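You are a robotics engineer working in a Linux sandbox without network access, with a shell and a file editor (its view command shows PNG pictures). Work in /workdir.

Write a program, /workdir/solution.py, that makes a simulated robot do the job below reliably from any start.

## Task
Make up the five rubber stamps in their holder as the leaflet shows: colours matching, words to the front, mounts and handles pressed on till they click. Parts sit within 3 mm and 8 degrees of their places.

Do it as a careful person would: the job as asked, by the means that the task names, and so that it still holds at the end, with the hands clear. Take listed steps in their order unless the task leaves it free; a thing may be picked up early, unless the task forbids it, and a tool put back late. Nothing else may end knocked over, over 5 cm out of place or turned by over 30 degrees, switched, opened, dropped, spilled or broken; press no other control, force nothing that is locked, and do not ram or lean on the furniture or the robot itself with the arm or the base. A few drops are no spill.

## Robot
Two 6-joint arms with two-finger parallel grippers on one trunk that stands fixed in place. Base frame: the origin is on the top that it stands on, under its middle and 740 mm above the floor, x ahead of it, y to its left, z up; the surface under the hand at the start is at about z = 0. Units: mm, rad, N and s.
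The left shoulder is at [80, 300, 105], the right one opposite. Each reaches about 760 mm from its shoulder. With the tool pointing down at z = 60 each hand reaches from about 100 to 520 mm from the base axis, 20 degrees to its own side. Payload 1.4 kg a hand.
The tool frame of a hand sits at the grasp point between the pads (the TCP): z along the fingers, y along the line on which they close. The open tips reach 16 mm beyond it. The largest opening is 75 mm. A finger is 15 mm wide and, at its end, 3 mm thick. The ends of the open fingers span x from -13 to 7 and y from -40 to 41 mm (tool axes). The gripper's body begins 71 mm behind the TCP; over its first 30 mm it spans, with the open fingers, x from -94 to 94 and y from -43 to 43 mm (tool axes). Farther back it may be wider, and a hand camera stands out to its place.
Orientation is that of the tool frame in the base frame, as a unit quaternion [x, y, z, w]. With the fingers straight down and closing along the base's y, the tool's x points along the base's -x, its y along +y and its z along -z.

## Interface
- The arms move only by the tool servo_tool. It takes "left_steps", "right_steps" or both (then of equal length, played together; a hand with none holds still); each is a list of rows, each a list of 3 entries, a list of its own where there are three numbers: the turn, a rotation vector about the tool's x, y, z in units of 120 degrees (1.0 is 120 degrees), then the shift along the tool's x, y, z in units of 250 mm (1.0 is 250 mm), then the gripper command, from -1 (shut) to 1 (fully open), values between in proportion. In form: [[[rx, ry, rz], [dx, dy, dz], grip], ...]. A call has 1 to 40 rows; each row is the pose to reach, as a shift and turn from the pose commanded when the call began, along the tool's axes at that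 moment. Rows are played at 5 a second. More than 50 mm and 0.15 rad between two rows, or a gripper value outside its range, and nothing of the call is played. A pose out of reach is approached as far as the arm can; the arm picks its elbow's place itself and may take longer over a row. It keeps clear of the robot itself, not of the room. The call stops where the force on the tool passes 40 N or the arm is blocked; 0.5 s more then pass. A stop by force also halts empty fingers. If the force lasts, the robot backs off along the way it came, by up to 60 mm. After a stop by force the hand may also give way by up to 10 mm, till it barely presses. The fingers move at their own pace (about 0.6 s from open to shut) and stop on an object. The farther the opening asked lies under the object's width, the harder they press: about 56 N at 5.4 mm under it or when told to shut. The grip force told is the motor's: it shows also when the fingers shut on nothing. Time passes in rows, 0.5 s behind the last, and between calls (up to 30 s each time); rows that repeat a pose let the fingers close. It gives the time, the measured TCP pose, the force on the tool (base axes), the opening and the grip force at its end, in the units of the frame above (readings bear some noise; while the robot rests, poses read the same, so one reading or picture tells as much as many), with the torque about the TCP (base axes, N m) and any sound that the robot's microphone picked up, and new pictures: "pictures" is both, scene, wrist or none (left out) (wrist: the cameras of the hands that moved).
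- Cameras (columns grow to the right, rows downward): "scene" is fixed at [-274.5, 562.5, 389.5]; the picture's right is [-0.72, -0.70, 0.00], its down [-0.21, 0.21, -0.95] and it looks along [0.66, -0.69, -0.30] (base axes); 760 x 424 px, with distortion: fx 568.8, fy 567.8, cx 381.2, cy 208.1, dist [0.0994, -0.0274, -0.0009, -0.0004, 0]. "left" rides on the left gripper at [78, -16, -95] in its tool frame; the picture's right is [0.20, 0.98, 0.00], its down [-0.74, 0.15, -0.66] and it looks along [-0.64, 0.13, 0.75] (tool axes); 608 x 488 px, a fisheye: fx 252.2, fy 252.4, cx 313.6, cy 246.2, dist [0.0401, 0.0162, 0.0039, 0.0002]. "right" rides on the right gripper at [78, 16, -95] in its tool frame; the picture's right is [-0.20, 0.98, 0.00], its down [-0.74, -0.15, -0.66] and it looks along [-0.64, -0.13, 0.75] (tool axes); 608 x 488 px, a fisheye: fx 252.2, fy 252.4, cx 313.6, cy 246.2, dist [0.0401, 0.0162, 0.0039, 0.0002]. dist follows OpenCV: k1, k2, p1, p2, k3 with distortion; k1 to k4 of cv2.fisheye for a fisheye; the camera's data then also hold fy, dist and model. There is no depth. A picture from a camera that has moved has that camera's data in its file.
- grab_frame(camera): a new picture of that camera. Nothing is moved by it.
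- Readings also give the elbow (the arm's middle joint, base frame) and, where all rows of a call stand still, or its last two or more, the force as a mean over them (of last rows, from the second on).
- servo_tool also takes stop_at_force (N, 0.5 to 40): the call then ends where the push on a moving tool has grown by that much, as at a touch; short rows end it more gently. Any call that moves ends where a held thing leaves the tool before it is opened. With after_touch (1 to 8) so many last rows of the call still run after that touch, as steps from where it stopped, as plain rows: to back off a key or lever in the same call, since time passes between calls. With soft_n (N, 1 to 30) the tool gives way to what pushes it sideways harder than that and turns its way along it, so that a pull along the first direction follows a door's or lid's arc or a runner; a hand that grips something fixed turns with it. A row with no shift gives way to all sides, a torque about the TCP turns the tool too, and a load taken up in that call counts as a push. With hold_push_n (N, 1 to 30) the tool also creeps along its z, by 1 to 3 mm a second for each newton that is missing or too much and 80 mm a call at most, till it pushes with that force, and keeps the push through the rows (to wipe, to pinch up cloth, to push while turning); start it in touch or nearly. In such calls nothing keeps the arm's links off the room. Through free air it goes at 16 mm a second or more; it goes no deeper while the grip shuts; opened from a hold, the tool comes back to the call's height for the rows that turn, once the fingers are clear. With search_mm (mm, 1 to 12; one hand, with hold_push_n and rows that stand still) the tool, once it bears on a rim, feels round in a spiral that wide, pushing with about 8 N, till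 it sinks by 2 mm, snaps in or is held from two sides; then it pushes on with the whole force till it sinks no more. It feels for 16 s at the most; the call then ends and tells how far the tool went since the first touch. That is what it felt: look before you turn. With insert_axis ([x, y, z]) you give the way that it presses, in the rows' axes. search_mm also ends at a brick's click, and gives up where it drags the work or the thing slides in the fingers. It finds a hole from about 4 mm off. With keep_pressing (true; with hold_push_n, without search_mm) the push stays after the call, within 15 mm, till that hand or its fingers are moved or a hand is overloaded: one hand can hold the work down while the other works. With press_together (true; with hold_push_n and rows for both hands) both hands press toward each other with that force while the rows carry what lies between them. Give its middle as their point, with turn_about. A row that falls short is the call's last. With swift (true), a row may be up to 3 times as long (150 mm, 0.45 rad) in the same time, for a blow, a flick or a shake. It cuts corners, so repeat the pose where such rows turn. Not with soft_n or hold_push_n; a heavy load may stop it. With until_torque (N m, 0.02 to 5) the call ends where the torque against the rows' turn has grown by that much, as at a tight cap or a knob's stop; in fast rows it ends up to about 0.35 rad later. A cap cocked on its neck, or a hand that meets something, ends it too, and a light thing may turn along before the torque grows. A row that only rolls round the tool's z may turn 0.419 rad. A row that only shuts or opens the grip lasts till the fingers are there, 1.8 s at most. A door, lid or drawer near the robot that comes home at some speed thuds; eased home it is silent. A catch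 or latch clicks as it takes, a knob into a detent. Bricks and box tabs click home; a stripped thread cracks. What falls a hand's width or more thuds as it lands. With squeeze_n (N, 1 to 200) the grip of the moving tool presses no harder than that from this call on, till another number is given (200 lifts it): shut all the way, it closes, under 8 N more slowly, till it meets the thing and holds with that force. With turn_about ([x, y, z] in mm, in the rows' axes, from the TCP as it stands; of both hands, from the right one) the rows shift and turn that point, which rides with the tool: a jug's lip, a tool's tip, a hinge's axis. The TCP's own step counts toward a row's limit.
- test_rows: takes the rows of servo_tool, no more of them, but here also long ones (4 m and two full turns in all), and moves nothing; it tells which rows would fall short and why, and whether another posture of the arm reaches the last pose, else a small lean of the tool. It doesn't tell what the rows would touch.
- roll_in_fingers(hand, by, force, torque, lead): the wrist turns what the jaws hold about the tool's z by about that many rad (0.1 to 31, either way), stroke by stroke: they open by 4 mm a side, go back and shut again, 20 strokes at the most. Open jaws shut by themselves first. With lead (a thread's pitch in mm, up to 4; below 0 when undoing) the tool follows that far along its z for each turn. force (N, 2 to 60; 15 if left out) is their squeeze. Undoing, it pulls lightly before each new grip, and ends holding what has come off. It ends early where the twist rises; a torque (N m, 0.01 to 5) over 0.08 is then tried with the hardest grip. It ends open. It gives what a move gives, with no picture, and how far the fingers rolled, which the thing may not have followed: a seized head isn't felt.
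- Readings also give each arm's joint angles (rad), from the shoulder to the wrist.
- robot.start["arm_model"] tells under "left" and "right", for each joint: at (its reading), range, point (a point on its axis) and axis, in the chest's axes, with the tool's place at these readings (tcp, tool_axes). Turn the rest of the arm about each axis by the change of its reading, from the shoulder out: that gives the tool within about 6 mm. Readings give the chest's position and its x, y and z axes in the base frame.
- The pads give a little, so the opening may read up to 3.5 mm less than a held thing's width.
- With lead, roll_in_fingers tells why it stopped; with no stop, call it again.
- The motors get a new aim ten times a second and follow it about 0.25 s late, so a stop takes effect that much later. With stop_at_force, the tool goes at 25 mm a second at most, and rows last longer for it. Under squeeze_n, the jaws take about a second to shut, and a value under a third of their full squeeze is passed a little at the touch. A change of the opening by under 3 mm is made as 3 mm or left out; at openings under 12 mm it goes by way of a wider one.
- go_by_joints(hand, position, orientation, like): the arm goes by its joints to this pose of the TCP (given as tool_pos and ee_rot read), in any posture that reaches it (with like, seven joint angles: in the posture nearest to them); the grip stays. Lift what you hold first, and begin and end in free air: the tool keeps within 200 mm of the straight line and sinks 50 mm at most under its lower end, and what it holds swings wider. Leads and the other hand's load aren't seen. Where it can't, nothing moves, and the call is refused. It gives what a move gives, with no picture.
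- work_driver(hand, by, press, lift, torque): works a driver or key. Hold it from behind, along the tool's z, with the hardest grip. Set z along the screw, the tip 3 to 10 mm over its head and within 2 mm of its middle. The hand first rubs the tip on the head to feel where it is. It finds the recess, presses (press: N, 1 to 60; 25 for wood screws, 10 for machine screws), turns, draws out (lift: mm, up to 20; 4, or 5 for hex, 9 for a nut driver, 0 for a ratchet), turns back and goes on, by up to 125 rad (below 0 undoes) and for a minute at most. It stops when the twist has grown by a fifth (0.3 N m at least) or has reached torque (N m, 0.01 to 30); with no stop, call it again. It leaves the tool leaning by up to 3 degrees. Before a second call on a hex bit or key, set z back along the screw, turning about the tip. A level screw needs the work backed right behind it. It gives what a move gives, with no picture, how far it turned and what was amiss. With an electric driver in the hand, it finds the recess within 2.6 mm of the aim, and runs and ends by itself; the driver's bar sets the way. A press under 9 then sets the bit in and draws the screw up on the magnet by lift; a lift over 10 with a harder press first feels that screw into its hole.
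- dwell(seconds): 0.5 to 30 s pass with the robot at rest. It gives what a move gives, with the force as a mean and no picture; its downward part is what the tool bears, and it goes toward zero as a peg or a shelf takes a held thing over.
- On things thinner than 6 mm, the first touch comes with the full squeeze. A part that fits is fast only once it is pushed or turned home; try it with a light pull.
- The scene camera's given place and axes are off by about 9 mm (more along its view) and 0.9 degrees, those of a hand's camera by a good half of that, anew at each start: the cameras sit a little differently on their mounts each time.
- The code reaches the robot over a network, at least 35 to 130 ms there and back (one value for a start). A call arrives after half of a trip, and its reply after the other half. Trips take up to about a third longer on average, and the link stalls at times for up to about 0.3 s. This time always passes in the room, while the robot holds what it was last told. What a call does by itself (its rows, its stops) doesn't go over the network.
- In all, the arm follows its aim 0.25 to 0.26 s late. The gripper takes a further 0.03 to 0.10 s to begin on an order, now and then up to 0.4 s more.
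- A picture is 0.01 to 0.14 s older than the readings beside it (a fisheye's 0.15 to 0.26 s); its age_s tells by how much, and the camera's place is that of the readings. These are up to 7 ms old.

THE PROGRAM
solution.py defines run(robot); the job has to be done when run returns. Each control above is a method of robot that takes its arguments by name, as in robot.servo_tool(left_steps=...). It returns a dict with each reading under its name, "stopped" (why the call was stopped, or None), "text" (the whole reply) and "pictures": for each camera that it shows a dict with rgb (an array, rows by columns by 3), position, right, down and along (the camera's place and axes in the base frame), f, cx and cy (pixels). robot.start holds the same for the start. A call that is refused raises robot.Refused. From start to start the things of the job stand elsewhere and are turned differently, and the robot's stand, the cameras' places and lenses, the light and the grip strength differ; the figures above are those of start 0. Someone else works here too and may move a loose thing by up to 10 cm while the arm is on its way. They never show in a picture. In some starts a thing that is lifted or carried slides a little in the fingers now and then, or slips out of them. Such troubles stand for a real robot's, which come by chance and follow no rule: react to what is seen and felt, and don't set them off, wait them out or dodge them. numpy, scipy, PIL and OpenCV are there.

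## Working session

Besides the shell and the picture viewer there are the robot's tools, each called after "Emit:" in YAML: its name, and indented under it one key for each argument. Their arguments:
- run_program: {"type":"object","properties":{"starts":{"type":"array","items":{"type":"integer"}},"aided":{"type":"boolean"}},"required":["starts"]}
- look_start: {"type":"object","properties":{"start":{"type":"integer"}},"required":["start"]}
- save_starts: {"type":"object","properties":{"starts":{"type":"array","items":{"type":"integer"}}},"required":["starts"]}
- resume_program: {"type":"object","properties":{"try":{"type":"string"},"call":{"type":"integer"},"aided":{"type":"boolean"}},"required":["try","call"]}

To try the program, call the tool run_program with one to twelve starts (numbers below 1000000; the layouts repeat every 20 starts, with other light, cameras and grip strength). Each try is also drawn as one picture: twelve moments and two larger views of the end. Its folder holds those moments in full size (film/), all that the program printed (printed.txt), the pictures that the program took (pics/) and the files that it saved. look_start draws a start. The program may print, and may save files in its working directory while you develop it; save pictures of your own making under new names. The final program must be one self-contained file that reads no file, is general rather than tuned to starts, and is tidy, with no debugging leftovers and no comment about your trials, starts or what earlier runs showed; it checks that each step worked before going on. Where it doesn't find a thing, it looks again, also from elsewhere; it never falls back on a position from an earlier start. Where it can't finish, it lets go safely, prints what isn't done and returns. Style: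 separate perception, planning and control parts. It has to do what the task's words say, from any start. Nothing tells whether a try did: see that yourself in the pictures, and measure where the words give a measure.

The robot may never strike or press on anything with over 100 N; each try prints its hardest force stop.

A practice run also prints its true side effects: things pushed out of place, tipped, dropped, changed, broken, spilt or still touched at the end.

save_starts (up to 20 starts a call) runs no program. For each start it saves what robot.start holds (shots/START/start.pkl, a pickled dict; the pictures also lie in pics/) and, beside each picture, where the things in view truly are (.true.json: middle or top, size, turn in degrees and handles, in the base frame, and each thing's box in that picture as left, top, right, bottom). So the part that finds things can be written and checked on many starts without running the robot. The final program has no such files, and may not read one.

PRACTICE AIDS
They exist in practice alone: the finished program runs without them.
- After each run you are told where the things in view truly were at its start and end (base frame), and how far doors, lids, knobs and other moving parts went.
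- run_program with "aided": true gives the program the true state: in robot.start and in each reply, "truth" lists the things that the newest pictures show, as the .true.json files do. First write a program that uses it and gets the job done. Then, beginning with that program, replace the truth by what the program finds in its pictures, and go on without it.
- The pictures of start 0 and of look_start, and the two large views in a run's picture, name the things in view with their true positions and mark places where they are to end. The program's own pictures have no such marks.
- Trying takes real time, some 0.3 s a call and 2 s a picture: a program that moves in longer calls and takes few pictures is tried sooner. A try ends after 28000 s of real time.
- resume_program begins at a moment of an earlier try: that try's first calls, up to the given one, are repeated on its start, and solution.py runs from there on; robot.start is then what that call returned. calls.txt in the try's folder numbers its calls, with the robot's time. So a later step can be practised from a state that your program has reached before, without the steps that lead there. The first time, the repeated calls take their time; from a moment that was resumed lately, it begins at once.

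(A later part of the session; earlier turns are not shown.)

```bash
cd /workdir; cat src/h_control.py src/i_job.py
```

```text
# ======================================================================================
# Control: one arm
# ======================================================================================

ROW_TURN, ROW_SHIFT, MAX_ROWS = 120 * DEG, 250.0, 40
JOINT_SLACK = np.array([0.6, 1.0, 0.9, 0.7, 0.5, 0.6]) * DEG


class Setback(Exception):
    """A step did not work out; it may be tried again in another way."""


class NotFound(Setback):
    """A thing was looked for everywhere in vain."""


def read_pose(reply, side):
    return make_pose(Rotation.from_quat(reply[f'{side}_ee_rot']).as_matrix(), reply[f'{side}_tool_pos'])


def line_between(start, end, step, angle=0.1):
    way = to_twist(inv(start) @ end)
    count = int(max(norm(way[:3]) / step, norm(way[3:]) / angle)) + 1
    return start @ from_twist(way * np.linspace(0, 1, count + 1)[1:, None])


class Arm:
    """Moves one arm to true poses, as far as the world knows the arm's errors."""

    def __init__(self, robot, side, world):
        self.robot, self.side, self.world = robot, side, world
        self.opening, self.least_width, self.clicks = MAX_OPENING, None, 0
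        self.trail = deque(maxlen=4)
        self.read(robot.start)
        self.aim = self.reading

    def read(self, reply):
        self.reading = read_pose(reply, self.side)
        self.joints = inverse(self.side, self.reading)
        self.width = reply[f'{self.side}_gripper_width']
        if reply.get('stopped'):
            self.aim = self.reading
        self.clicks += bool(re.search(r'heard:.*(snap|click)', reply['text']))
        self.world.set_joints(self.side, self.joints)
        if self.least_width is not None and self.width < self.least_width:
            raise Setback('it slipped out of the fingers')

    def pose(self):
        return self.world.pose(self.side)

    def play(self, poses, bearing_on=False):
        """Run through poses, given as they are to read. Returns whether the call was stopped.

        What the arm falls short by is made up in the next move, unless it may be `bearing_on` something.
        """
        poses = [*line_between(self.aim, poses[0], 45, 0.14), *poses[1:]]
        if len(poses) > MAX_ROWS:
            return self.play(poses[:MAX_ROWS], True) or self.play(poses[MAX_ROWS:], bearing_on)
        grip = 2 * self.opening / MAX_OPENING - 1
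        rows = [[(twist[3:] / ROW_TURN).tolist(), (twist[:3] / ROW_SHIFT).tolist(), float(grip)]
                for twist in to_twist(inv(self.aim) @ np.array(poses))]
        try:
            reply = self.robot.servo_tool(**{f'{self.side}_steps': rows})
        except self.robot.Refused as refusal:
            raise Setback(f'a move was refused: {refusal}') from None
        short = re.search(r'out of reach.*?row (\d+)', reply['text'])
        self.aim = poses[-1] if bearing_on and not short else read_pose(reply, self.side)
        self.read(reply)
        if short:
            self.world.barred[self.side].append(inverse(self.side, poses[int(short[1]) - 1]))
            raise Setback('the arm does not get there')
        return bool(reply['stopped'])

    def swing(self, joints):
        """Go to these readings with all joints turning evenly."""
        while True:
            steps = np.linspace(self.joints, joints, 60)
            poses = forward(self.side, steps)
            change = to_twist(inv(poses[:-1]) @ poses[1:])
            count = int(59 * max(norm(change[:, :3], axis=1).max() / 36, norm(change[:, 3:], axis=1).max() / 0.12)) + 2
            if self.play(forward(self.side, np.linspace(self.joints, joints, count + 1)[1:26])):
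                raise Setback('the arm met something on its way')
            if count <= 25:
                return

    def glide(self, pose, step=15.0):
        """Go straight to a true pose."""
        joints = self.world.joints_for(self.side, pose)
        if joint_room(joints) < 0.005:
            raise Setback('a pose is out of reach')
        poses = line_between(self.aim, forward(self.side, joints), step)
        self.play([*poses, poses[-1]])

    def descend(self, pose, start, end, bearing_on=False):
        """Come straight down between two heights over a true pose.

        Every joint backs off first, so that friction and play always leave it on the same side.
        """
        heights = np.r_[start + 5, np.arange(start, end, -1.5), end, end]
        high, *path = self.world.joints_for(self.side, moved(pose, Z * heights[:, None]))
        if joint_room(np.array([high, *path])).min() < 0.005:
            raise Setback('a pose is out of reach')
        back = (high - path[0]) * (0, 1, 1, 1, 0, 0)
        back = np.where(back > 0, 1, -1) * np.maximum(np.abs(back), JOINT_SLACK)
        poses = forward(self.side, np.r_[path[0] + back * np.c_[[1, 1, 2 / 3, 1 / 3]], path])
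        clear = moved(self.aim, Z * max(poses[0, 2, 3] - self.aim[2, 3], 0))
        self.play([*line_between(self.aim, clear, 6), *line_between(clear, poses[0], 15), *poses[1:]], bearing_on)

    def lower(self, depth):
        """Go on down without turning back."""
        poses = line_between(self.aim, moved(self.aim, -Z * depth), 1.0)
        self.play([*poses, poses[-1]], bearing_on=True)

    def come_down_to(self, pose, start):
        """Come straight down to a true pose, anew if the arm sags too far; returns how far above it the tool ends."""
        margin = 3.5
        for _ in range(3):
            self.descend(pose, start + 2, start - 2)
            self.descend(pose, start + 2, margin, bearing_on=True)
            for steps in range(4):
                self.rest()
                height = self.pose()[2, 3] - pose[2, 3]
                if height < 0.7 or steps == 3:
                    break
                self.lower(min(0.7 * height, 5))
            if height > -1:
                break
            margin -= height
        return height

    def set_opening(self, opening):
        self.opening = min(opening, MAX_OPENING)
        self.play([self.aim] * 2, bearing_on=True)

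    def press(self, point):
        """Push straight down at a point, harder and harder until something clicks, then ease off.

        The joints are springs: each is aimed beyond its place by as much as its share of the load asks.
        """
        rest, force = inverse(self.side, self.aim), 0
        give = give_under_load(self.world.true_frames(self.side, self.joints), point)
        for harder in PRESS_FORCES:
            forces, force = np.r_[np.arange(force + 4, harder, 4), harder, harder, harder], harder
            if self.play(forward(self.side, rest + give * forces[:, None]), bearing_on=True):
                return
            if self.clicks:
                break
        self.play(forward(self.side, rest + give * np.c_[[2 * force / 3, force / 3, 0, -1, -1]]), bearing_on=True)

    def rest(self):
        for _ in range(6):
            before = self.reading
            self.read(self.robot.dwell(seconds=0.5))
            if norm(self.reading[:3, 3] - before[:3, 3]) < 0.28:
                return

    def snapshot(self):
        """A picture from the wrist, once the arm has come to rest."""
        self.rest()
        return self.robot.grab_frame(camera=self.side)['pictures'][self.side]


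# ======================================================================================
# Control: the job
# ======================================================================================

KINDS = ('die', 'mount', 'handle')
# Views over the table: bearing, radius, height and lean of the tool.
SURVEY = {
    'left': [(5, 170, 195, 22), (-30, 170, 195, 22), (-65, 170, 195, 22), (-100, 170, 195, 22), (-135, 170, 195, 22),
             (-105, 130, 140, 5), (-35, 130, 140, 5), (-60, 190, 260, 38), (10, 190, 260, 38)],
    'right': [(-60, 220, 195, 22), (-28, 220, 195, 22), (4, 220, 195, 22), (36, 220, 195, 22), (68, 220, 195, 22),
              (35, 130, 140, 5), (-35, 130, 140, 5), (0, 240, 260, 38)],
}
# How these views change from one look over the table to the next: in bearing, radius and height.
SURVEY_CHANGES = ((0, 0, 0), (-16, 70, 0), (11, 110, -20), (-26, -20, 30), (-6, 150, 0))
# For each round of tries at a seat: how far off the opening may be, and the number of tries.
SEARCH_ROUNDS = ((0.5, 4), (0.8, 6), (1.2, 9), (1.7, 14))
# How far a touch is aimed under the rim or the peg's tip, and how far under the seat a part is aimed at last.
TOUCH_DEPTH, SEATED_DEPTH = 6.5, 1.5
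# A part has gone in when it ends this far under its highest touch, and within these limits of height over its seat.
GONE_IN = {'die': (1.7, 1.5, 2.8), 'mount': (3.5, 3.3, 5.0), 'handle': (3.5, 7.3, 9.0)}


class Job:
    def __init__(self, robot):
        self.world = World(make_things(), {side: inverse(side, read_pose(robot.start, side)) for side in SIDES})
        self.perception, self.planner = Perception(self.world), Planner(self.world)
        self.arms = {side: Arm(robot, side, self.world) for side in SIDES}
        self.holder, self.rack, self.parts = self.perception.holder, self.perception.rack, self.perception.parts
        self.done, self.clicked, self.presses = set(), set(), Counter()
        self.eyes = defaultdict(partial(deque, maxlen=4))
        self.survey_changes = cycle(SURVEY_CHANGES)
        for side, arm in self.arms.items():
            self.perception.take(side, robot.start['pictures'][side], arm.width)

    # ---- getting about ----

    def refresh(self):
        """Return from older pictures to the arms as they stand now."""
        for side, arm in self.arms.items():
            self.world.set_joints(side, arm.joints)

    def follow_route(self, arm, joints):
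        """Go to these readings if a clear path leads there; returns whether one does."""
        self.refresh()
        route = self.planner.route(arm.side, joints, arm.width) if joint_room(joints) > 0.01 else None
        for via in () if route is None else route:
            arm.trail.append(arm.joints)
            arm.swing(via)
        return route is not None

    def park(self, arm):
        """Take an arm out of the way. An empty hand that is cornered backs out along the way it came."""
        parked = parked_joints(arm.side)
        while np.abs(arm.joints - parked).max() > 0.1 and not self.follow_route(arm, parked):
            if not arm.trail or arm.least_width is not None:
                raise Setback('there is no clear path')
            arm.swing(arm.trail.pop())
        arm.trail.clear()

    def swing(self, arm, joints):
        """Go to these readings with the other arm out of the way, by way of the parked pose if need be."""
        self.park(self.arms[other_side(arm.side)])
        if self.follow_route(arm, joints):
            return
        with suppress(Setback):
            self.park(arm)
        if not self.follow_route(arm, joints):
            self.world.barred[arm.side].append(joints)
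            raise Setback('there is no clear path')

    def travel(self, arm, pose):
        self.swing(arm, self.world.joints_for(arm.side, pose))

    def draw_in(self):
        """Before anything is known of the table, bring both hands in towards their bases."""
        for side, arm in self.arms.items():
            pose = polar_pose(side, arm.joints[0] / DEG, PARKED[side][1] + 20, max(arm.reading[2, 3], 140), 20)
            with suppress(Setback):
                arm.swing(inverse(side, pose))

    # ---- looking ----

    def look(self, arm):
        return self.perception.take(arm.side, arm.snapshot(), arm.width)

    def survey(self):
        """Look over the whole table with both wrists for whatever is not known, from other places each time."""
        pictures, (offset, outward, up) = [], next(self.survey_changes)
        for side, arm in self.arms.items():
            for bearing, radius, height, lean in SURVEY[side]:
                joints = inverse(side, polar_pose(side, bearing + offset, radius + outward, height + up, lean))
                if self.planner.is_roomy(side, joints[None])[0]:
                    with suppress(Setback):
                        self.swing(arm, joints)
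                        pictures.append(self.look(arm))
        self.perception.survey(pictures)
        self.refresh()

    def view(self, spot, leave_out, tried):
        """Take a close picture of a spot from a side not yet tried."""
        choice = self.planner.viewpoint(spot, leave_out, tried)
        if choice is None:
            raise Setback('there is no place to look from')
        arm = self.arms[choice[0]]
        self.travel(arm, choice[1])
        tried.append(self.world.camera_frame(arm.side).pose[:3, 3])
        return self.look(arm)

    def look_closely(self, thing):
        """Whether a thing is made out from near by, from some side that it has not just been seen from in vain."""
        pictures = []
        for _ in range(4):
            with suppress(Setback):
                pictures.append(self.view(self.world.middle(thing), self.world.with_riders(thing), self.eyes[thing]))
                if self.perception.confirm(thing, pictures):
                    return True
        return False

    def locate(self, thing):
        """Make sure of where a loose thing lies; where it is not, the whole table is looked over anew."""
        for _ in range(3):
            if not thing.known:
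                self.survey()
            if thing.known:
                spot = self.world.middle(thing)
                if self.look_closely(thing):
                    return
            thing.refuted = (*thing.refuted, spot) if thing.known else ()
            self.perception.doubt(thing)
        raise NotFound(f'the {thing.name} is not to be found')

    # ---- taking and setting down ----

    def pick(self, part):
        """Take a part; returns the transfer that it is held for."""
        for _ in range(4):
            if not part.sure:
                self.locate(part)
            transfer, planned_for = self.planner.transfer(part), self.world.pose(part)
            if transfer is None:
                part.sure = False
                raise Setback('no hand can take it')
            self.eyes[part].clear()
            arm = self.arms[transfer.side]
            self.travel(arm, approach(planned_for @ transfer.hold, PICK_RISE)[0])
            self.world.unsettle(part, NUDGE * (part.parent is None))
            if self.perception.confirm(part, [self.look(arm)]):
                change = to_twist(inv(planned_for) @ self.world.pose(part))
                if norm(change[:3]) < 8 and norm(change[3:]) < 8 * DEG:
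                    self.grip(arm, part, transfer.hold, transfer.width)
                    self.lift(arm, PICK_RISE)
                    return transfer
        raise Setback('it is not where it was seen')

    def grip(self, arm, part, hold, width):
        """From hovering over a part, go down round it and shut the fingers."""
        def tool():
            return self.world.pose(part) @ hold

        arm.opening = min(width + PICK_GAP, MAX_OPENING)
        arm.glide(moved(tool(), Z * (PICK_RISE + 4)))
        arm.descend(tool(), PICK_RISE + 2, PICK_RISE - 2)
        if self.perception.follow_all(self.look(arm), [part])[part] < 0:
            part.sure = False
            raise Setback('it has moved')
        is_round = arm.come_down_to(tool(), PICK_RISE) < 2.2
        if is_round:
            arm.set_opening(0)
        if not (is_round and -4 < arm.width - width < 2):
            part.sure = False
            self.planner.failed_poses.append(tool())
            raise Setback('the fingers did not close on it as they should' if is_round else 'the fingers did not get round it')
        self.world.hand_over(part, arm.side)
        self.world.unsettle(part, GRIP_PLAY)
        self.perception.centre_in_hand(part, hold)
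        arm.least_width = arm.width - 6

    def lift(self, arm, rise):
        hover, above, _ = approach(arm.pose(), rise)
        arm.glide(above, 4)
        arm.glide(hover)

    def let_go(self, arm, part, onto, pose, rise):
        """Open the fingers on a part that rests in a pose, and draw them clear."""
        arm.least_width = None
        self.world.put(part, onto, pose, spread((4, 4, 0.1), (0.1, 0.1, 3)) if onto is None else spread(0.7, 1.5))
        arm.set_opening(arm.width + 1 + RELEASE_GAP)
        self.lift(arm, rise)
        arm.set_opening(MAX_OPENING)

    def check_hold(self, arm, part, onto, creep=CREEP):
        """See how a part sits in the fingers now, and where the thing under it is."""
        picture = self.look(arm)
        if self.perception.follow_held(picture, part, creep) < 0:
            raise Setback('it sits askew in the fingers')
        if not self.perception.is_holder_there(picture, part) and onto is not None:
            self.holder.sure = False
            raise Setback('the holder is not where it was')
        if onto is not None and self.perception.lettering(picture, part) < -1:
            raise Setback('its word is at the back')
        if onto in self.done - self.clicked and self.perception.is_gone(picture, onto):
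            self.done.remove(onto)
            self.lose(onto)
            raise Setback(f'the {onto.name} is not in its place')

    def set_down(self, arm, part, goal):
        """Put the part in the hand on the table."""
        def tool():
            return goal @ inv(self.world.local_pose(part))

        self.travel(arm, approach(tool(), PICK_RISE)[0])
        with suppress(Setback):
            self.check_hold(arm, part, None)
        arm.glide(moved(tool(), Z * PICK_RISE))
        arm.descend(tool(), 10, 6)
        arm.descend(tool(), 10, -SEATED_DEPTH, bearing_on=True)
        usual = resting_poses(part.kind, part.colour)[0]
        part.tumbled = abs(tilt(goal) - tilt(usual)) > 3 * DEG
        part.sure = not part.tumbled
        pose = self.world.pose(part)
        self.let_go(arm, part, None, pose if part.tumbled else settled(part, pose, [usual]), PICK_RISE)

    # ---- seating ----

    def seat(self, arm, part, onto, goal):
        """Lower the part in the hand into its pocket, onto its peg or into its hole, by light touches."""
        depth, rim, (drop, lowest, highest) = SEAT_DEPTH[part.kind], 0, GONE_IN[part.kind]

        def tool(spot=(0, 0)):
            return self.world.pose(onto) @ goal @ shift(*spot) @ inv(self.world.local_pose(part))

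        def offset():
            return (inv(goal) @ self.world.local_pose_in(part, onto))[:3, 3]

        def touch(spot):
            # A part that meets the rim too high is farther along the line of sight than it was seen.
            eye = transform(inv(self.world.pose(onto) @ goal), self.world.camera_frame(arm.side).pose[:3, 3])
            lead = eye * (1, 1, 0) / norm(eye) * 1.5 * np.clip(rim - depth, 0, 3)
            arm.descend(tool(spot + lead[:2]), depth + 3, depth - TOUCH_DEPTH, bearing_on=True)
            return offset() - lead

        def has_entered():
            arm.lower(depth - TOUCH_DEPTH + SEATED_DEPTH)
            if offset()[2] > 4:
                arm.lower(5)
            return self.perception.has_entered(self.look(arm), part, onto, goal)

        self.travel(arm, approach(tool(), depth + 10)[0])
        self.check_hold(arm, part, onto)
        arm.glide(moved(tool(), Z * (depth + 10)))
        # A handle that is held from the side may swing in the fingers under many touches, so it gets fewer.
        is_shaky = part.kind == 'handle' and self.world.local_pose(part)[2, 2] > -np.cos(32 * DEG)
        for number, (doubt, tries) in enumerate(SEARCH_ROUNDS[:2] if is_shaky else SEARCH_ROUNDS):
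            for _ in range(2):
                arm.descend(tool(), depth + 7, depth + 3)
            self.check_hold(arm, part, onto, CREEP * (50 if number else 1))
            search, drift = Search(doubt), np.zeros(2)
            if part.kind == 'die':
                rim = max(rim, touch((2.2, 2.2))[2])
            for count in range(tries):
                spot = search.best()
                reached = touch(spot - drift)
                if reached[2] < np.clip(rim - drop, lowest, highest):
                    if part.kind == 'die' or has_entered():
                        return
                    break
                rim = max(rim, reached[2])
                search.rule_out(reached[:2])
                drift += (reached[:2] - spot) / (count + 2)
            self.unsettle_die(part)
        if part.kind == 'handle':
            self.planner.failed_poses.append(tool())
        raise Setback('it does not go in')

    def unsettle_die(self, part):
        """Whatever bears on a die may shift it within its pocket."""
        if part.kind != 'die':
            self.world.unsettle(self.parts[COLOURS.index(part.colour)], POCKET_SHIFT)

    def check_seated(self, picture, part):
        """Look whether a part sits in its place, from elsewhere if this picture does not show it."""
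        seat, tried = self.planner.seat_of(part)[1], []
        while not self.perception.is_seated(picture, part, seat):
            if len(tried) == 2:
                return False
            picture = self.view(self.world.middle(part), [part], tried)
        return True

    def press_again(self, part):
        """Take a seated part anew from above and press it."""
        onto, seat = self.planner.seat_of(part)
        grasp = self.planner.in_place(part)
        if grasp is None:
            raise Setback('no hand can press it')
        arm = self.arms[grasp.side]
        self.travel(arm, approach(self.world.pose(part) @ grasp.hold, PICK_RISE)[0])
        self.perception.follow_all(self.look(arm), [self.holder])
        goal = seat @ turn(Z, heading(self.world.local_pose_in(part, onto)))
        arm.clicks = 0
        self.grip(arm, part, grasp.hold, grasp.width)
        self.finish_part(arm, part, onto, goal)

    def finish_part(self, arm, part, onto, goal):
        """Press a seated part home, let go of it and check it."""
        if part.kind != 'die':
            with suppress(Setback):
                arm.press(self.world.middle(part))
            self.presses[part] += 1
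            self.unsettle_die(part)
            if arm.clicks:
                self.clicked.add(part)
                self.done.add(part)
            elif self.presses[part] < 3:
                raise Setback('it does not click')
        self.let_go(arm, part, onto, goal, SEAT_DEPTH[part.kind] + 10)
        if self.check_seated(self.look(arm), part):
            if part.kind == 'die' or self.presses[part] > 2:
                self.done.add(part)
        elif part not in self.clicked:
            self.lose(part)
            raise Setback('it is not in its place')

    def advance(self, part):
        """Take the next step with a part."""
        for thing in (self.holder, part):
            if not thing.sure:
                self.locate(thing)
        if self.planner.is_at_seat(part):
            self.world.hand_over(part, self.planner.seat_of(part)[0])
            return self.done.add(part) if part.kind == 'die' else self.press_again(part)
        transfer = self.pick(part)
        arm = self.arms[transfer.side]
        if transfer.onto is None:
            self.planner.stagings[part] += 1
            return self.set_down(arm, part, transfer.goal)
        arm.clicks = 0
        self.seat(arm, part, transfer.onto, transfer.goal)
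        self.finish_part(arm, part, transfer.onto, transfer.goal)

    # ---- when something goes wrong ----

    def lose(self, part):
        """A part is somewhere under its last known place; it may lie any way up."""
        pose = moved(self.world.pose(part), Z * min(45 - self.world.middle(part)[2], 0))
        self.world.put(part, None, pose, TUMBLE)
        part.sure, part.tumbled = False, True

    def recover(self, arm, part):
        """Leave a hand empty, open and clear of things."""
        if part.parent == arm.side and arm.width > arm.least_width:
            with suppress(Setback):
                self.lift(arm, PICK_RISE)
            with suppress(Setback):
                if not self.holder.sure:
                    self.locate(self.holder)
            for _ in range(2):
                goal = self.planner.out_of_hand(part, arm.width) if part.parent == arm.side else None
                if goal is not None:
                    with suppress(Setback):
                        self.set_down(arm, part, goal)
            part.sure = False
        if part.parent == arm.side:
            self.lose(part)
        arm.least_width = None
        if arm.opening < MAX_OPENING:
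            arm.set_opening(max(arm.opening, arm.width + RELEASE_GAP))
            with suppress(Setback):
                self.lift(arm, PICK_RISE)
            arm.set_opening(MAX_OPENING)

    # ---- the whole job ----

    def is_due(self, part):
        return part not in self.done and self.planner.seat_of(part)[0] in (self.holder, *self.done)

    def install(self, part):
        setbacks = 0
        for _ in range(12):
            if not self.is_due(part) or setbacks >= 4:
                return
            try:
                self.advance(part)
            except (Setback, ValueError) as setback:
                print(f'{part.name}: {setback}')
                setbacks += 4 if isinstance(setback, NotFound) else 1
                for arm in self.arms.values():
                    with suppress(Setback, ValueError):
                        self.recover(arm, part)
                if setbacks == 3 and not (part.sure or part.tumbled):
                    self.perception.doubt(part)

    def inspect(self):
        """Look over the finished stamps; returns the parts that are not made fast and seen in their places."""
        missing, picture = [part for part in self.parts if part not in (self.done if part.kind == 'die' else self.clicked)], None
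        for part in self.parts:
            if part.kind == 'handle' and part not in missing:
                with suppress(Setback):
                    picture = picture or self.view(self.world.middle(self.holder), self.world.with_riders(self.holder), [])
                    if self.check_seated(picture, part):
                        continue
                missing.append(part)
        return missing

    def run(self):
        self.draw_in()
        self.survey()
        for part in self.parts:
            if part.kind == 'handle' and part.known and not part.sure:
                self.look_closely(part)
        for kinds in (*zip(KINDS), KINDS):
            for part in 2 * self.parts:
                if part.kind in kinds:
                    self.install(part)
        missing = self.inspect()
        for arm in self.arms.values():
            with suppress(Setback):
                self.park(arm)
        print('Not done: ' + ', '.join(part.name for part in missing) if missing else 'All five stamps are made up.')


def run(robot):
    Job(robot).run()
```

```bash
cd /workdir; ls runs | tail -12; head -90 runs/040_start161/log.txt | cut -c1-220; cat dev/replay.py
```

```text
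039_start179
039_start180
039_start200
039_start220
040_start161
040_start162
040_start168
040_start187
040_start194
040_start197
040_start199
040_start240
survey holder [65, 402, 32, -218, -139, 404, 409] d5 a0; leaflet 2.36 [547.  72.] -45; red die [230, 226, 230, 231] d6 a-0; green die [136, 138, 131, 132] d6 a1; white die [101, 112, 115, 117] d6 a1; blue mount [178, 178
  look 17 r view<look_closely H:119/119 hw:43/45 R:73/79 L:18/29 dg:31/36 hb:44/55 hr:34/49 hy:34/41
== blue die call 65 t 0 real 469
  look 18 l view<look_closely H:58/67 db:44/44 R:33/34 dy:36/36 dw:29/29 hr:27/30
  located blue die [ 70.8 163.    5.5] tilt 0 head 164 False [128, 128, 127, 129]
  look 19 r pick db:30/56 R:39/40 L:7/13 dy:33/49 dw:18/24 hr:48/54
  grip right [ 67. 151.  24.] lean 14 w 56.0 hold [ 0.  11.8 23.6] room 0.68
   call 85 servo_tool None ["right hand out of reach, approached as far as the arm can: row 3 (row 3: the arm would meet the robot's body; "]
  down 4.0>4.0 3.5>3.5
  look 20 r grip db:35/56 R:30/34 L:2/12 dy:53/55 dw:18/21 hr:31/38
  !! SETBACK blue die the arm does not get there
== blue die call 89 t 150 real 488
  !! SETBACK blue die no hand can take it
== blue die call 89 t 150 real 491
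  look 21 l view<look_closely H:64/70 db:42/44 R:27/33 dy:36/36 dw:28/29 hr:33/36
  located blue die [ 70.4 163.4   5.5] tilt 0 head 164 False [128, 128, 127, 129]
  !! SETBACK blue die no hand can take it
== blue die call 95 t 0 real 498
survey leaflet 2.36 [546.  72.] -45; blue mount [178, 178, 177, 179] d7 a0; red mount [186, 182, 187, 186] d7 a0; green mount [290, 286, 287, 289] d6 a0; yellow mount [272, 274, 268, 272] d7 a-1; white mount [246, 243, 2
  look 36 r view<look_closely db:54/56 R:20/23 L:13/16 dy:50/54 dw:28/29 hr:13/16
  located blue die [ 70.  163.3   5.5] tilt 0 head 164 False [128, 128, 127, 129]
  !! SETBACK blue die no hand can take it
== red die call 145 t 0 real 547
  look 37 r view<look_closely H:135/159 dr:42/42 R:46/58 hy:34/37
  located red die [ 155.4 -155.     5.5] tilt 0 head 46 False [230, 226, 230, 231]
  look 38 r pick H:93/112 dr:37/42 R:61/68 L:9/13 hr:41/50 hy:43/52 hw:24/37
  grip right [ 155. -155.   22.] lean 0 w 50.0 hold [-0.  -0.  22.3] room 0.58
  down 3.0>2.8 1.3>1.3 0.1>0.1
  look 39 r grip dr:42/42 H:90/104 R:55/61 hr:41/48 hy:45/52 hw:6/15
  gripped 49.0 inhand [-0.1 -0.4  0.1  0.1 -0.1  0. ]
  look 40 r check_hold<check_hold dr:31/31 H:182/216 R:56/56 dy:24/29 hg:44/44 hy:44/54 hw:27/27
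    before [-2.5 -0.9 43.   0.4 -0.1  0.7] after [-1.3  1.6 42.2  0.6 -0.   0.2] inhand [ 0.2 -0.8  0.2  0.1  0.1 -0.2] w 49.0
  look 41 r check_hold<check_hold dr:32/32 H:165/210 R:47/48 dy:21/29 hg:26/26 hy:34/48 hw:16/23
    before [ 0.5  0.3  7.7 -0.2  0.3 -0.2] after [ 1.4  2.7  7.  -0.1 -0.  -0.5] inhand [ 0.1 -0.9  0.5  0.  -0.1 -0.3] w 49.0
      177 [ 1.9  2.2  3.8  0.1 -0.3  0.3] F [0.5 0.7 5.4] 
      178 [-0.8 -0.3  0.2 -0.1 -0.2  0.4] F [ 0.5 -0.3  2.6] 
  seated [-0.8 -0.3  0.2 -0.1 -0.2  0.4]
  let_go holder [240.8 -84.8  16. ] clicks 0
  look 42 r finish_part H:191/217 dr:42/42 R:52/53 dy:24/33 hy:43/54 hw:47/52
  check True [-0.3 -0.1  0.   0.1 -0.1  0.1]
== green die call 184 t 0 real 570
  look 43 r view<look_closely dg:26/36 R:49/58 L:13/41 dw:34/34 hb:40/54 hr:37/51 hg:25/28 hy:26/41 hw:47/50
  located green die [360.1  67.9   5.5] tilt 0 head 127 False [136, 138, 131, 132]
  look 44 r pick H:93/107 dg:34/36 R:90/93 L:7/12 dr:38/39 dy:38/39 hb:36/54 hr:41/58 hg:17/19 hy:20/22 hw:30/30
  grip right [361.  69.  22.] lean 0 w 26.0 hold [-0.   0.  22.3] room 0.18
  look 45 r grip dg:6/36 H:95/109 R:60/79 L:9/14 dr:36/38 dy:46/47 hb:9/22 hr:48/56 hg:4/13 hy:23/30
  !! SETBACK green die it has moved
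== green die call 202 t 330 real 582
  look 46 r view<look_closely dg:34/36 R:35/48 L:12/41 dw:38/38 hb:46/54 hr:38/50 hg:26/26 hy:28/41 hw:45/51
  located green die [395.6  17.3   5.5] tilt 0 head 120 False [136, 138, 131, 132]
  look 47 r pick H:79/112 dg:30/38 R:21/26 L:21/25 dr:36/40 dy:14/16 dw:27/28 hb:26/30 hy:19/25 hw:43/47
  grip right [391.  24.  22.] lean 0 w 26.0 hold [ 7.7 -0.  22.3] room 0.37
  down 3.2>3.2 -0.0>-0.0
  look 48 r grip dg:28/33 H:81/94 R:25/27 L:17/20 dr:22/25 dy:33/36 dw:17/35 hb:25/25 hr:20/20 hy:32/44 hw:37/49
  gripped 25.0 inhand [-0.1 -0.2  0.5 -0.1 -0.1  0. ]
  look 49 r check_hold<check_hold dg:20/20 H:82/82 R:73/73 L:9/28 dr:39/40 hb:47/54 hg:54/54 hy:34/41 hw:54/56
    before [-0.9  1.3 39.6  0.2  0.4  0.3] after [-0.8  2.3 38.6  0.5  0.2  0.1] inhand [-0.2 -0.1  0.4 -0.1 -0.2 -0.3] w 25.0
  look 50 r check_hold<check_hold dg:17/20 H:67/67 R:70/70 L:6/23 dr:37/40 hb:48/54 hg:51/54 hw:53/54
    before [ 0.3 -0.7  6.9 -0.2  0.2 -0.2] after [ 1.9  0.1  6.   0.2 -0.  -0.6] inhand [-0.2 -0.1  0.4  0.  -0.3 -0.4] w 25.0
      233 [ 2.5  2.   4.8  0.3 -0.1  0. ] F [-0.1 -0.7  5. ] 
      234 [ 0.  -0.3  0.5 -0.1 -0.   0.3] F [0.5 0.7 3.1] 
  seated [ 0.  -0.3  0.5 -0.1 -0.   0.3]
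  let_go holder [ 291.1 -132.6   16.3] clicks 0
  look 51 r finish_part H:135/135 dg:30/39 R:56/57 L:9/27 dr:39/40 my:33/38 hb:47/54 hg:27/27 hy:37/40 hw:54/56
  check True [ 0.5 -0.3  0.1  0.   0.1  0.2]
== yellow die call 240 t 0 real 609
  look 52 r view<look_closely H:42/42 dy:37/38 R:65/65 L:7/19 db:37/42 dw:19/29 hb:23/27 hr:47/56 hy:51/54 hw:54/54
  located yellow die [185.8  77.7   5.5] tilt 0 head 140 False [176, 175, 176, 176]
  look 53 r pick H:50/59 dy:36/39 R:27/30 db:36/50 dw:31/31 hr:39/47
  grip right [186.  78.  22.] lean 0 w 36.0 hold [ 0.  -0.  22.3] room 0.52
  down 3.6>3.6 1.8>1.8 -0.3>-0.3
  look 54 r grip dy:39/39 H:43/51 R:24/25 db:29/37 dw:39/43 hr:40/49
  gripped 34.9 inhand [ 0.4 -0.2  0.6 -0.1 -0.1  0. ]
  look 55 r check_hold<check_hold dy:22/22 H:71/73 R:58/58 L:8/25 dr:17/17 dg:28/34 hb:47/56 hg:49/54 hw:38/46
    before [ 0.7  0.3 41.1  0.1  0.4  0.1] after [ 0.5  1.6 40.2  0.2  0.3  0.1] inhand [ 0.  -0.1  0.8 -0.1 -0.1 -0.1] w 34.9
  look 56 r check_hold<check_hold dy:22/22 H:68/68 R:56/56 L:6/21 dr:17/21 dg:28/34 mb:62/62 hb:49/54 hg:53/54 hw:23/25
    before [ 0.2  0.7  7.6 -0.3  0.2  0.1] after [ 1.9  0.8  6.8 -0.1  0.2 -0.2] inhand [-0.  -0.1  0.9 -0.1 -0.1 -0. ] w 34.9
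      272 [ 2.2  1.1  4.2  0.1 -0.3  0.2] F [ 0.3 -0.6  3.9] 
      273 [ 0.5 -0.6  0.4 -0.1 -0.1  0.1] F [ 0.1 -0.4  3.7] 
  seated [ 0.5 -0.6  0.4 -0.1 -0.1  0.1]
  let_go holder [ 337.4 -176.7   16.3] clicks 0
  look 57 r finish_part H:105/106 dy:38/39 R:57/57 L:8/25 dg:26/34 my:30/43 hb:50/56 hg:53/54 hw:34/43
  check True [ 0.5  0.   0.1  0.1  0.  -0.1]
== white die call 279 t 0 real 635
  look 58 l view<look_closely H:73/88 dw:31/32 R:71/95 hr:47/52 hy:39/39
  located white die [290.7 217.2   5.5] tilt 0 head 5 False [101, 112, 115, 117]
  look 59 l pick dw:30/30 R:61/65 db:47/48 hr:34/43 hy:19/23
  grip left [291. 217.  22.] lean 0 w 34.0 hold [-0.   0.  22.3] room 0.57
  down 3.5>3.5 1.2>1.2 0.1>0.1
  look 60 l grip dw:30/30 R:32/32 db:37/38 hr:9/12
from common import *
def looks(run):
    f=open(f'/workdir/runs/{run}/looks.pkl','rb')
    while True:
        try: yield pickle.load(f)
        except EOFError: return
def get(run,ids):
    ids=set(ids);out={}
    for L in looks(run):
        if L['i'] in ids: out[L['i']]=L
        if len(out)==len(ids): break
    return out
def data_of(L):
    d=dict(L['data']);d['rgb']=cv2.imdecode(d['rgb'],1);return d
def restore(L,w=None):
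    if w is None: w=World(make_things(),L['joints'])
    by={t.name:t for t in w.things}
    w.state=L['state'].copy();w.covariance=L['cov'].astype(float);w.joints=dict(L['joints'])
    for t,d in zip(w.things,L['things']):
        t.parent=by.get(d['parent'],d['parent']);t.anchor=d['anchor'];t.sure=d['sure'];t.tumbled=d['tumbled']
    P=Perception(w);P.finger_fits=dict(L['ff']);return w,P,by
def take(L,w=None):
    w,P,by=restore(L,w);return w,P,by,P.take(L['side'],data_of(L),L['width'])
def survey_pics(run):
    Ls=[]
    for L in looks(run):
        if L['tag']!='survey': break
        Ls.append(L)
    w,P,by=restore(Ls[0]);pics=[P.take(L['side'],data_of(L),L['width']) for L in Ls]
    return w,P,by,pics
def saved_pics(run):
    """pictures of a try of the self-contained program, in order"""
    out=[]
    for f in sorted(glob.glob(f'/workdir/runs/{run}/pics/*.json'),key=lambda f:(int(os.path.basename(f).split('_')[0]),f)):
        side=f.split('_')[-1][:-5]
        if side not in SIDES: continue
        d=json.load(open(f));d['rgb']=cv2.imread(f[:-4]+'png')[...,::-1].copy();out.append((side,d))
    return out
def start_world(ps):
    j={}
    for side,d in ps[:2]: j[side]=inverse(side,Picture(d).read_pose@inv(camera_mount(side)))
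    w=World(make_things(),j);P=Perception(w)
    for side,d in ps[:2]: P.take(side,d,74.9)
    return w,P,{t.name:t for t in w.things}
_survey_pics=survey_pics
def survey_pics(run):
    if os.path.exists(f'/workdir/runs/{run}/looks.pkl'): return _survey_pics(run)
    ps=saved_pics(run);w,P,by=start_world(ps);n=2
    while ps[n][0]=='left': n+=1
    n=min(n+8,next((k for k in range(n,len(ps)) if ps[k][0]=='left'),99))
    return w,P,by,[P.take(s,d,74.9) for s,d in ps[2:n]]
```

```bash
cd /workdir; export OMP_NUM_THREADS=1; cd dev; python t93.py 040_start161 21 "blue die" 2>&1 | cut -c1-230; ls ../runs/040_start161 | head -20; grep -n "out of reach" ../runs/040_start161/log.txt | head; sed -n 80,90p ../runs/040_start161/calls.txt | cut -c1-300; cat ../src/c_kinematics.py
```

```text
True
left base err [-17.5   0.8   1.9]
  w 56 lean 20 [ 0.  12.9 22.1] read 4 true 5 other 191 things 74 h 6 cost 3 [-1.6  0.1  2.2  1.2  1.5  0.2] (np.int64(9), np.int64(3))
  w 56 lean 20 [ 0.  12.9 25.4] read 4 true 7 other 190 things 76 h 9 cost 33 [-1.6  0.1  2.2  1.2  1.5  0.2] (np.int64(9), np.int64(3))
  w 56 lean 20 [ 0.  12.9 23.8] read 4 true 6 other 190 things 75 h 8 cost 3 [-1.6  0.1  2.2  1.2  1.5  0.2] (np.int64(9), np.int64(3))
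  w 56 lean 10 [ 0.  11.  24.9] read 1 true 6 other 214 things 82 h 9 cost 32 [-1.5 -0.1  2.3  1.1  1.5  0.3] (np.int64(4), np.int64(6))
  w 56 lean 10 [ 0.  11.  23.3] read 1 true 6 other 215 things 81 h 8 cost 2 [-1.5 -0.   2.3  1.1  1.5  0.3] (np.int64(4), np.int64(6))
  w 56 lean 20 [ 0.   8.3 22.1] read 0 true 4 other 195 things 73 h 6 cost 2 [-1.6  0.1  2.3  1.2  1.5  0.2] (np.int64(9), np.int64(3))
  w 56 lean 20 [ 0.   8.3 25.4] read 0 true 7 other 194 things 75 h 9 cost 32 [-1.6  0.1  2.3  1.2  1.5  0.2] (np.int64(9), np.int64(3))
  w 56 lean 20 [ 0.   8.3 23.8] read 0 true 6 other 195 things 74 h 8 cost 2 [-1.6  0.1  2.3  1.2  1.5  0.2] (np.int64(9), np.int64(3))
  w 26 lean 30 [-25.1   0.   25.3] read -0 true -0 other 330 things 8 h 9 cost 41 [-0.8  0.2  2.2  1.2  1.9 -0.5] (np.int64(6), np.int64(3))
right base err [19.9  2.4 -1.4]
  w 56 lean 14 [ 0.  11.8 25.2] read 12 true 7 other 18 things 79 h 9 cost 32 [1.6 0.7 1.3 0.9 1.7 0.3] (np.int64(7), np.int64(4))
  w 56 lean 14 [ 0.  11.8 23.6] read 12 true 7 other 18 things 79 h 8 cost 2 [1.6 0.7 1.3 0.9 1.7 0.3] (np.int64(7), np.int64(4))
  w 56 lean 22 [ 0.   4.1 25.4] read 8 true 5 other 22 things 80 h 9 cost 31 [1.6 0.6 1.5 0.7 1.7 0.3] (np.int64(7), np.int64(4))
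  w 56 lean 22 [ 0.   4.1 23.8] read 8 true 5 other 22 things 79 h 8 cost 1 [1.6 0.6 1.5 0.7 1.7 0.3] (np.int64(7), np.int64(4))
  w 56 lean 30 [ 1.7 14.3 25.3] read 9 true 4 other 33 things 79 h 9 cost 46 [1.7 0.5 1.6 0.5 1.9 0.7] (np.int64(10), np.int64(4))
  w 56 lean 22 [ 0.   4.1 22.1] read 8 true 4 other 22 things 78 h 6 cost 1 [1.6 0.6 1.5 0.6 1.7 0.3] (np.int64(7), np.int64(4))
  w 56 lean 14 [ 0.   7.2 25.2] read 9 true 4 other 13 things 81 h 9 cost 31 [1.6 0.7 1.2 0.9 1.7 0.3] (np.int64(7), np.int64(4))
  w 56 lean 37 [ 2.  10.8 24.9] read 8 true 4 other 40 things 79 h 9 cost 46 [1.7 0.4 1.8 0.4 2.  0.7] (np.int64(10), np.int64(4))
  w 56 lean 30 [ 1.7 14.3 23.7] read 9 true 4 other 33 things 79 h 7 cost 16 [1.7 0.5 1.6 0.5 1.9 0.7] (np.int64(10), np.int64(4))
calls.txt
film
film.png
log.txt
looks.pkl
pics
printed.txt
solution.py
v000.jpg
v001.jpg
v002.jpg
v003.jpg
v004.jpg
v005.jpg
v006.jpg
v007.jpg
v008.jpg
v009.jpg
v010.jpg
v011.jpg
8:   call 85 servo_tool None ["right hand out of reach, approached as far as the arm can: row 3 (row 3: the arm would meet the robot's body; "]
80 136.3 s servo_tool
81 140.5 s servo_tool
82 141.5 s dwell
83 142.9 s servo_tool
84 144.0 s dwell
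85 145.2 s servo_tool
86 146.2 s servo_tool
87 147.8 s servo_tool
88 148.9 s servo_tool
89 149.9 s servo_tool
90 152.1 s servo_tool
# ======================================================================================
# Kinematics
# ======================================================================================

SIDES = ('left', 'right')
ARM_BASE = {'left': np.array([60.0, 300, 105]), 'right': np.array([60.0, -300, 105])}
JOINT_AXES = (Z, Y, Y, Y, -X, -Z)
JOINT_ZEROS = np.array([0, 0, 90, 90, 90, 0]) * DEG
LINKS = np.array([(0, 0, 0), (20, 0, 0), (0, 0, 264), (245, 0, 60), (0, 0, -74), (0, 0, 0)], float)
JOINT_LOW = np.array([-2.58, -1.535, 0.035, -1.535, 0.035, -2.059])
JOINT_HIGH = np.array([2.58, 2.059, 3.054, 1.535, 3.106, 2.059])
JOINT_STIFFNESS = np.array([80.0, 80, 80, 11, 10, 10])
LINK_WEIGHTS = np.array([13.7, 9.8, 4.4, 3.9, 6.9])
LINK_CENTRES = ((0, 0, 132), (120, 0, 50), (10, 0, -50), (0, 0, -10), (-10, 0, -70))
FLANGE_TO_TOOL = shift(-44, 0, -166.3) @ DOWN
MAX_OPENING = 75.0


def link_frames(side, joints):
    """The frame behind each joint, then that of the tool."""
    frames, frame = [], shift(*ARM_BASE[side])
    for i, (link, axis) in enumerate(zip(LINKS, JOINT_AXES)):
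        frame = frame @ shift(*link) @ turn(axis, joints[..., i] - JOINT_ZEROS[i])
        frames.append(frame)
    return frames + [frame @ FLANGE_TO_TOOL]


def forward(side, joints):
    return link_frames(side, joints)[-1]


def inverse(side, pose):
    """Joint angles for tool poses, elbow up; NaN where the arm is too short."""
    flange = pose @ inv(FLANGE_TO_TOOL)
    x, y, z = np.moveaxis(flange[..., :3, 3] - ARM_BASE[side], -1, 0)
    bearing = np.arctan2(y, x)
    wrist = turn(Z, -bearing) @ flange
    pitch = np.arctan2(wrist[..., 0, 2], wrist[..., 2, 2])
    sideways = -np.arcsin(np.clip(wrist[..., 1, 2], -1, 1))
    roll = np.arctan2(wrist[..., 1, 0], wrist[..., 1, 1])
    out = np.hypot(x, y) - LINKS[1, 0] - LINKS[4, 2] * np.sin(pitch)
    up = z - LINKS[4, 2] * np.cos(pitch)
    upper, fore, span = norm(LINKS[2]), norm(LINKS[3]), np.hypot(out, up)
    with np.errstate(invalid='ignore'):
        rise = np.arctan2(up, out) + np.arccos((upper ** 2 + span ** 2 - fore ** 2) / (2 * upper * span))
    shoulder = np.pi / 2 - rise
    forearm = np.arctan2(LINKS[3, 2], LINKS[3, 0]) - np.arctan2(up - upper * np.sin(rise), out - upper * np.cos(rise))
    return np.stack([bearing, shoulder, forearm - shoulder, pitch - forearm, -sideways, -roll], -1) + JOINT_ZEROS


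def joint_room(joints):
    """How far the joints are from their nearest limit, counting a stretched elbow as one."""
    room = np.minimum(joints - JOINT_LOW, JOINT_HIGH - joints).min(-1)
    return np.nan_to_num(np.minimum(room, joints[..., 2] - 0.45), nan=-1.0)


def load_torques(frames, points):
    """The torque on each joint, in N m, for each N that pulls each of the points down."""
    origins = np.stack([frame[..., :3, 3] for frame in frames[:6]], -2)
    axes = np.stack([frame[..., :3, :3] @ axis for frame, axis in zip(frames, JOINT_AXES)], -2)
    levers = (points[..., :, None, :] - origins[..., None, :, :]) / 1000
    return levers[..., 0] * axes[..., None, :, 1] - levers[..., 1] * axes[..., None, :, 0]


def give_under_load(frames, point):
    """How far each joint has to be aimed beyond its place for each N that the arm presses down with at a point."""
    return load_torques(frames, point[None])[0] / JOINT_STIFFNESS


def gravity_torques(side, joints):
    """Rough load on each joint in N m, for the sag of the arm."""
    frames = link_frames(side, joints)
    centres = np.stack([frame[..., :3, :3] @ centre + frame[..., :3, 3] for frame, centre in zip(frames[1:], LINK_CENTRES)], -2)
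    return LINK_WEIGHTS @ np.tril(load_torques(frames, centres), 1)


@lru_cache(maxsize=2)
def camera_mount(side):
    """Nominal pose of a wrist camera in the tool's frame."""
    axes = np.array([(-0.2026, -0.7387, -0.6429), (0.9793, -0.1528, -0.133), (0, -0.6565, 0.7543)])
    mount = make_pose(Rotation.from_matrix(axes).as_matrix(), (78, 16.2, -95))
    return mount if side == 'right' else np.diag([1, -1, 1, 1]) @ mount @ np.diag([-1, 1, 1, 1])
```

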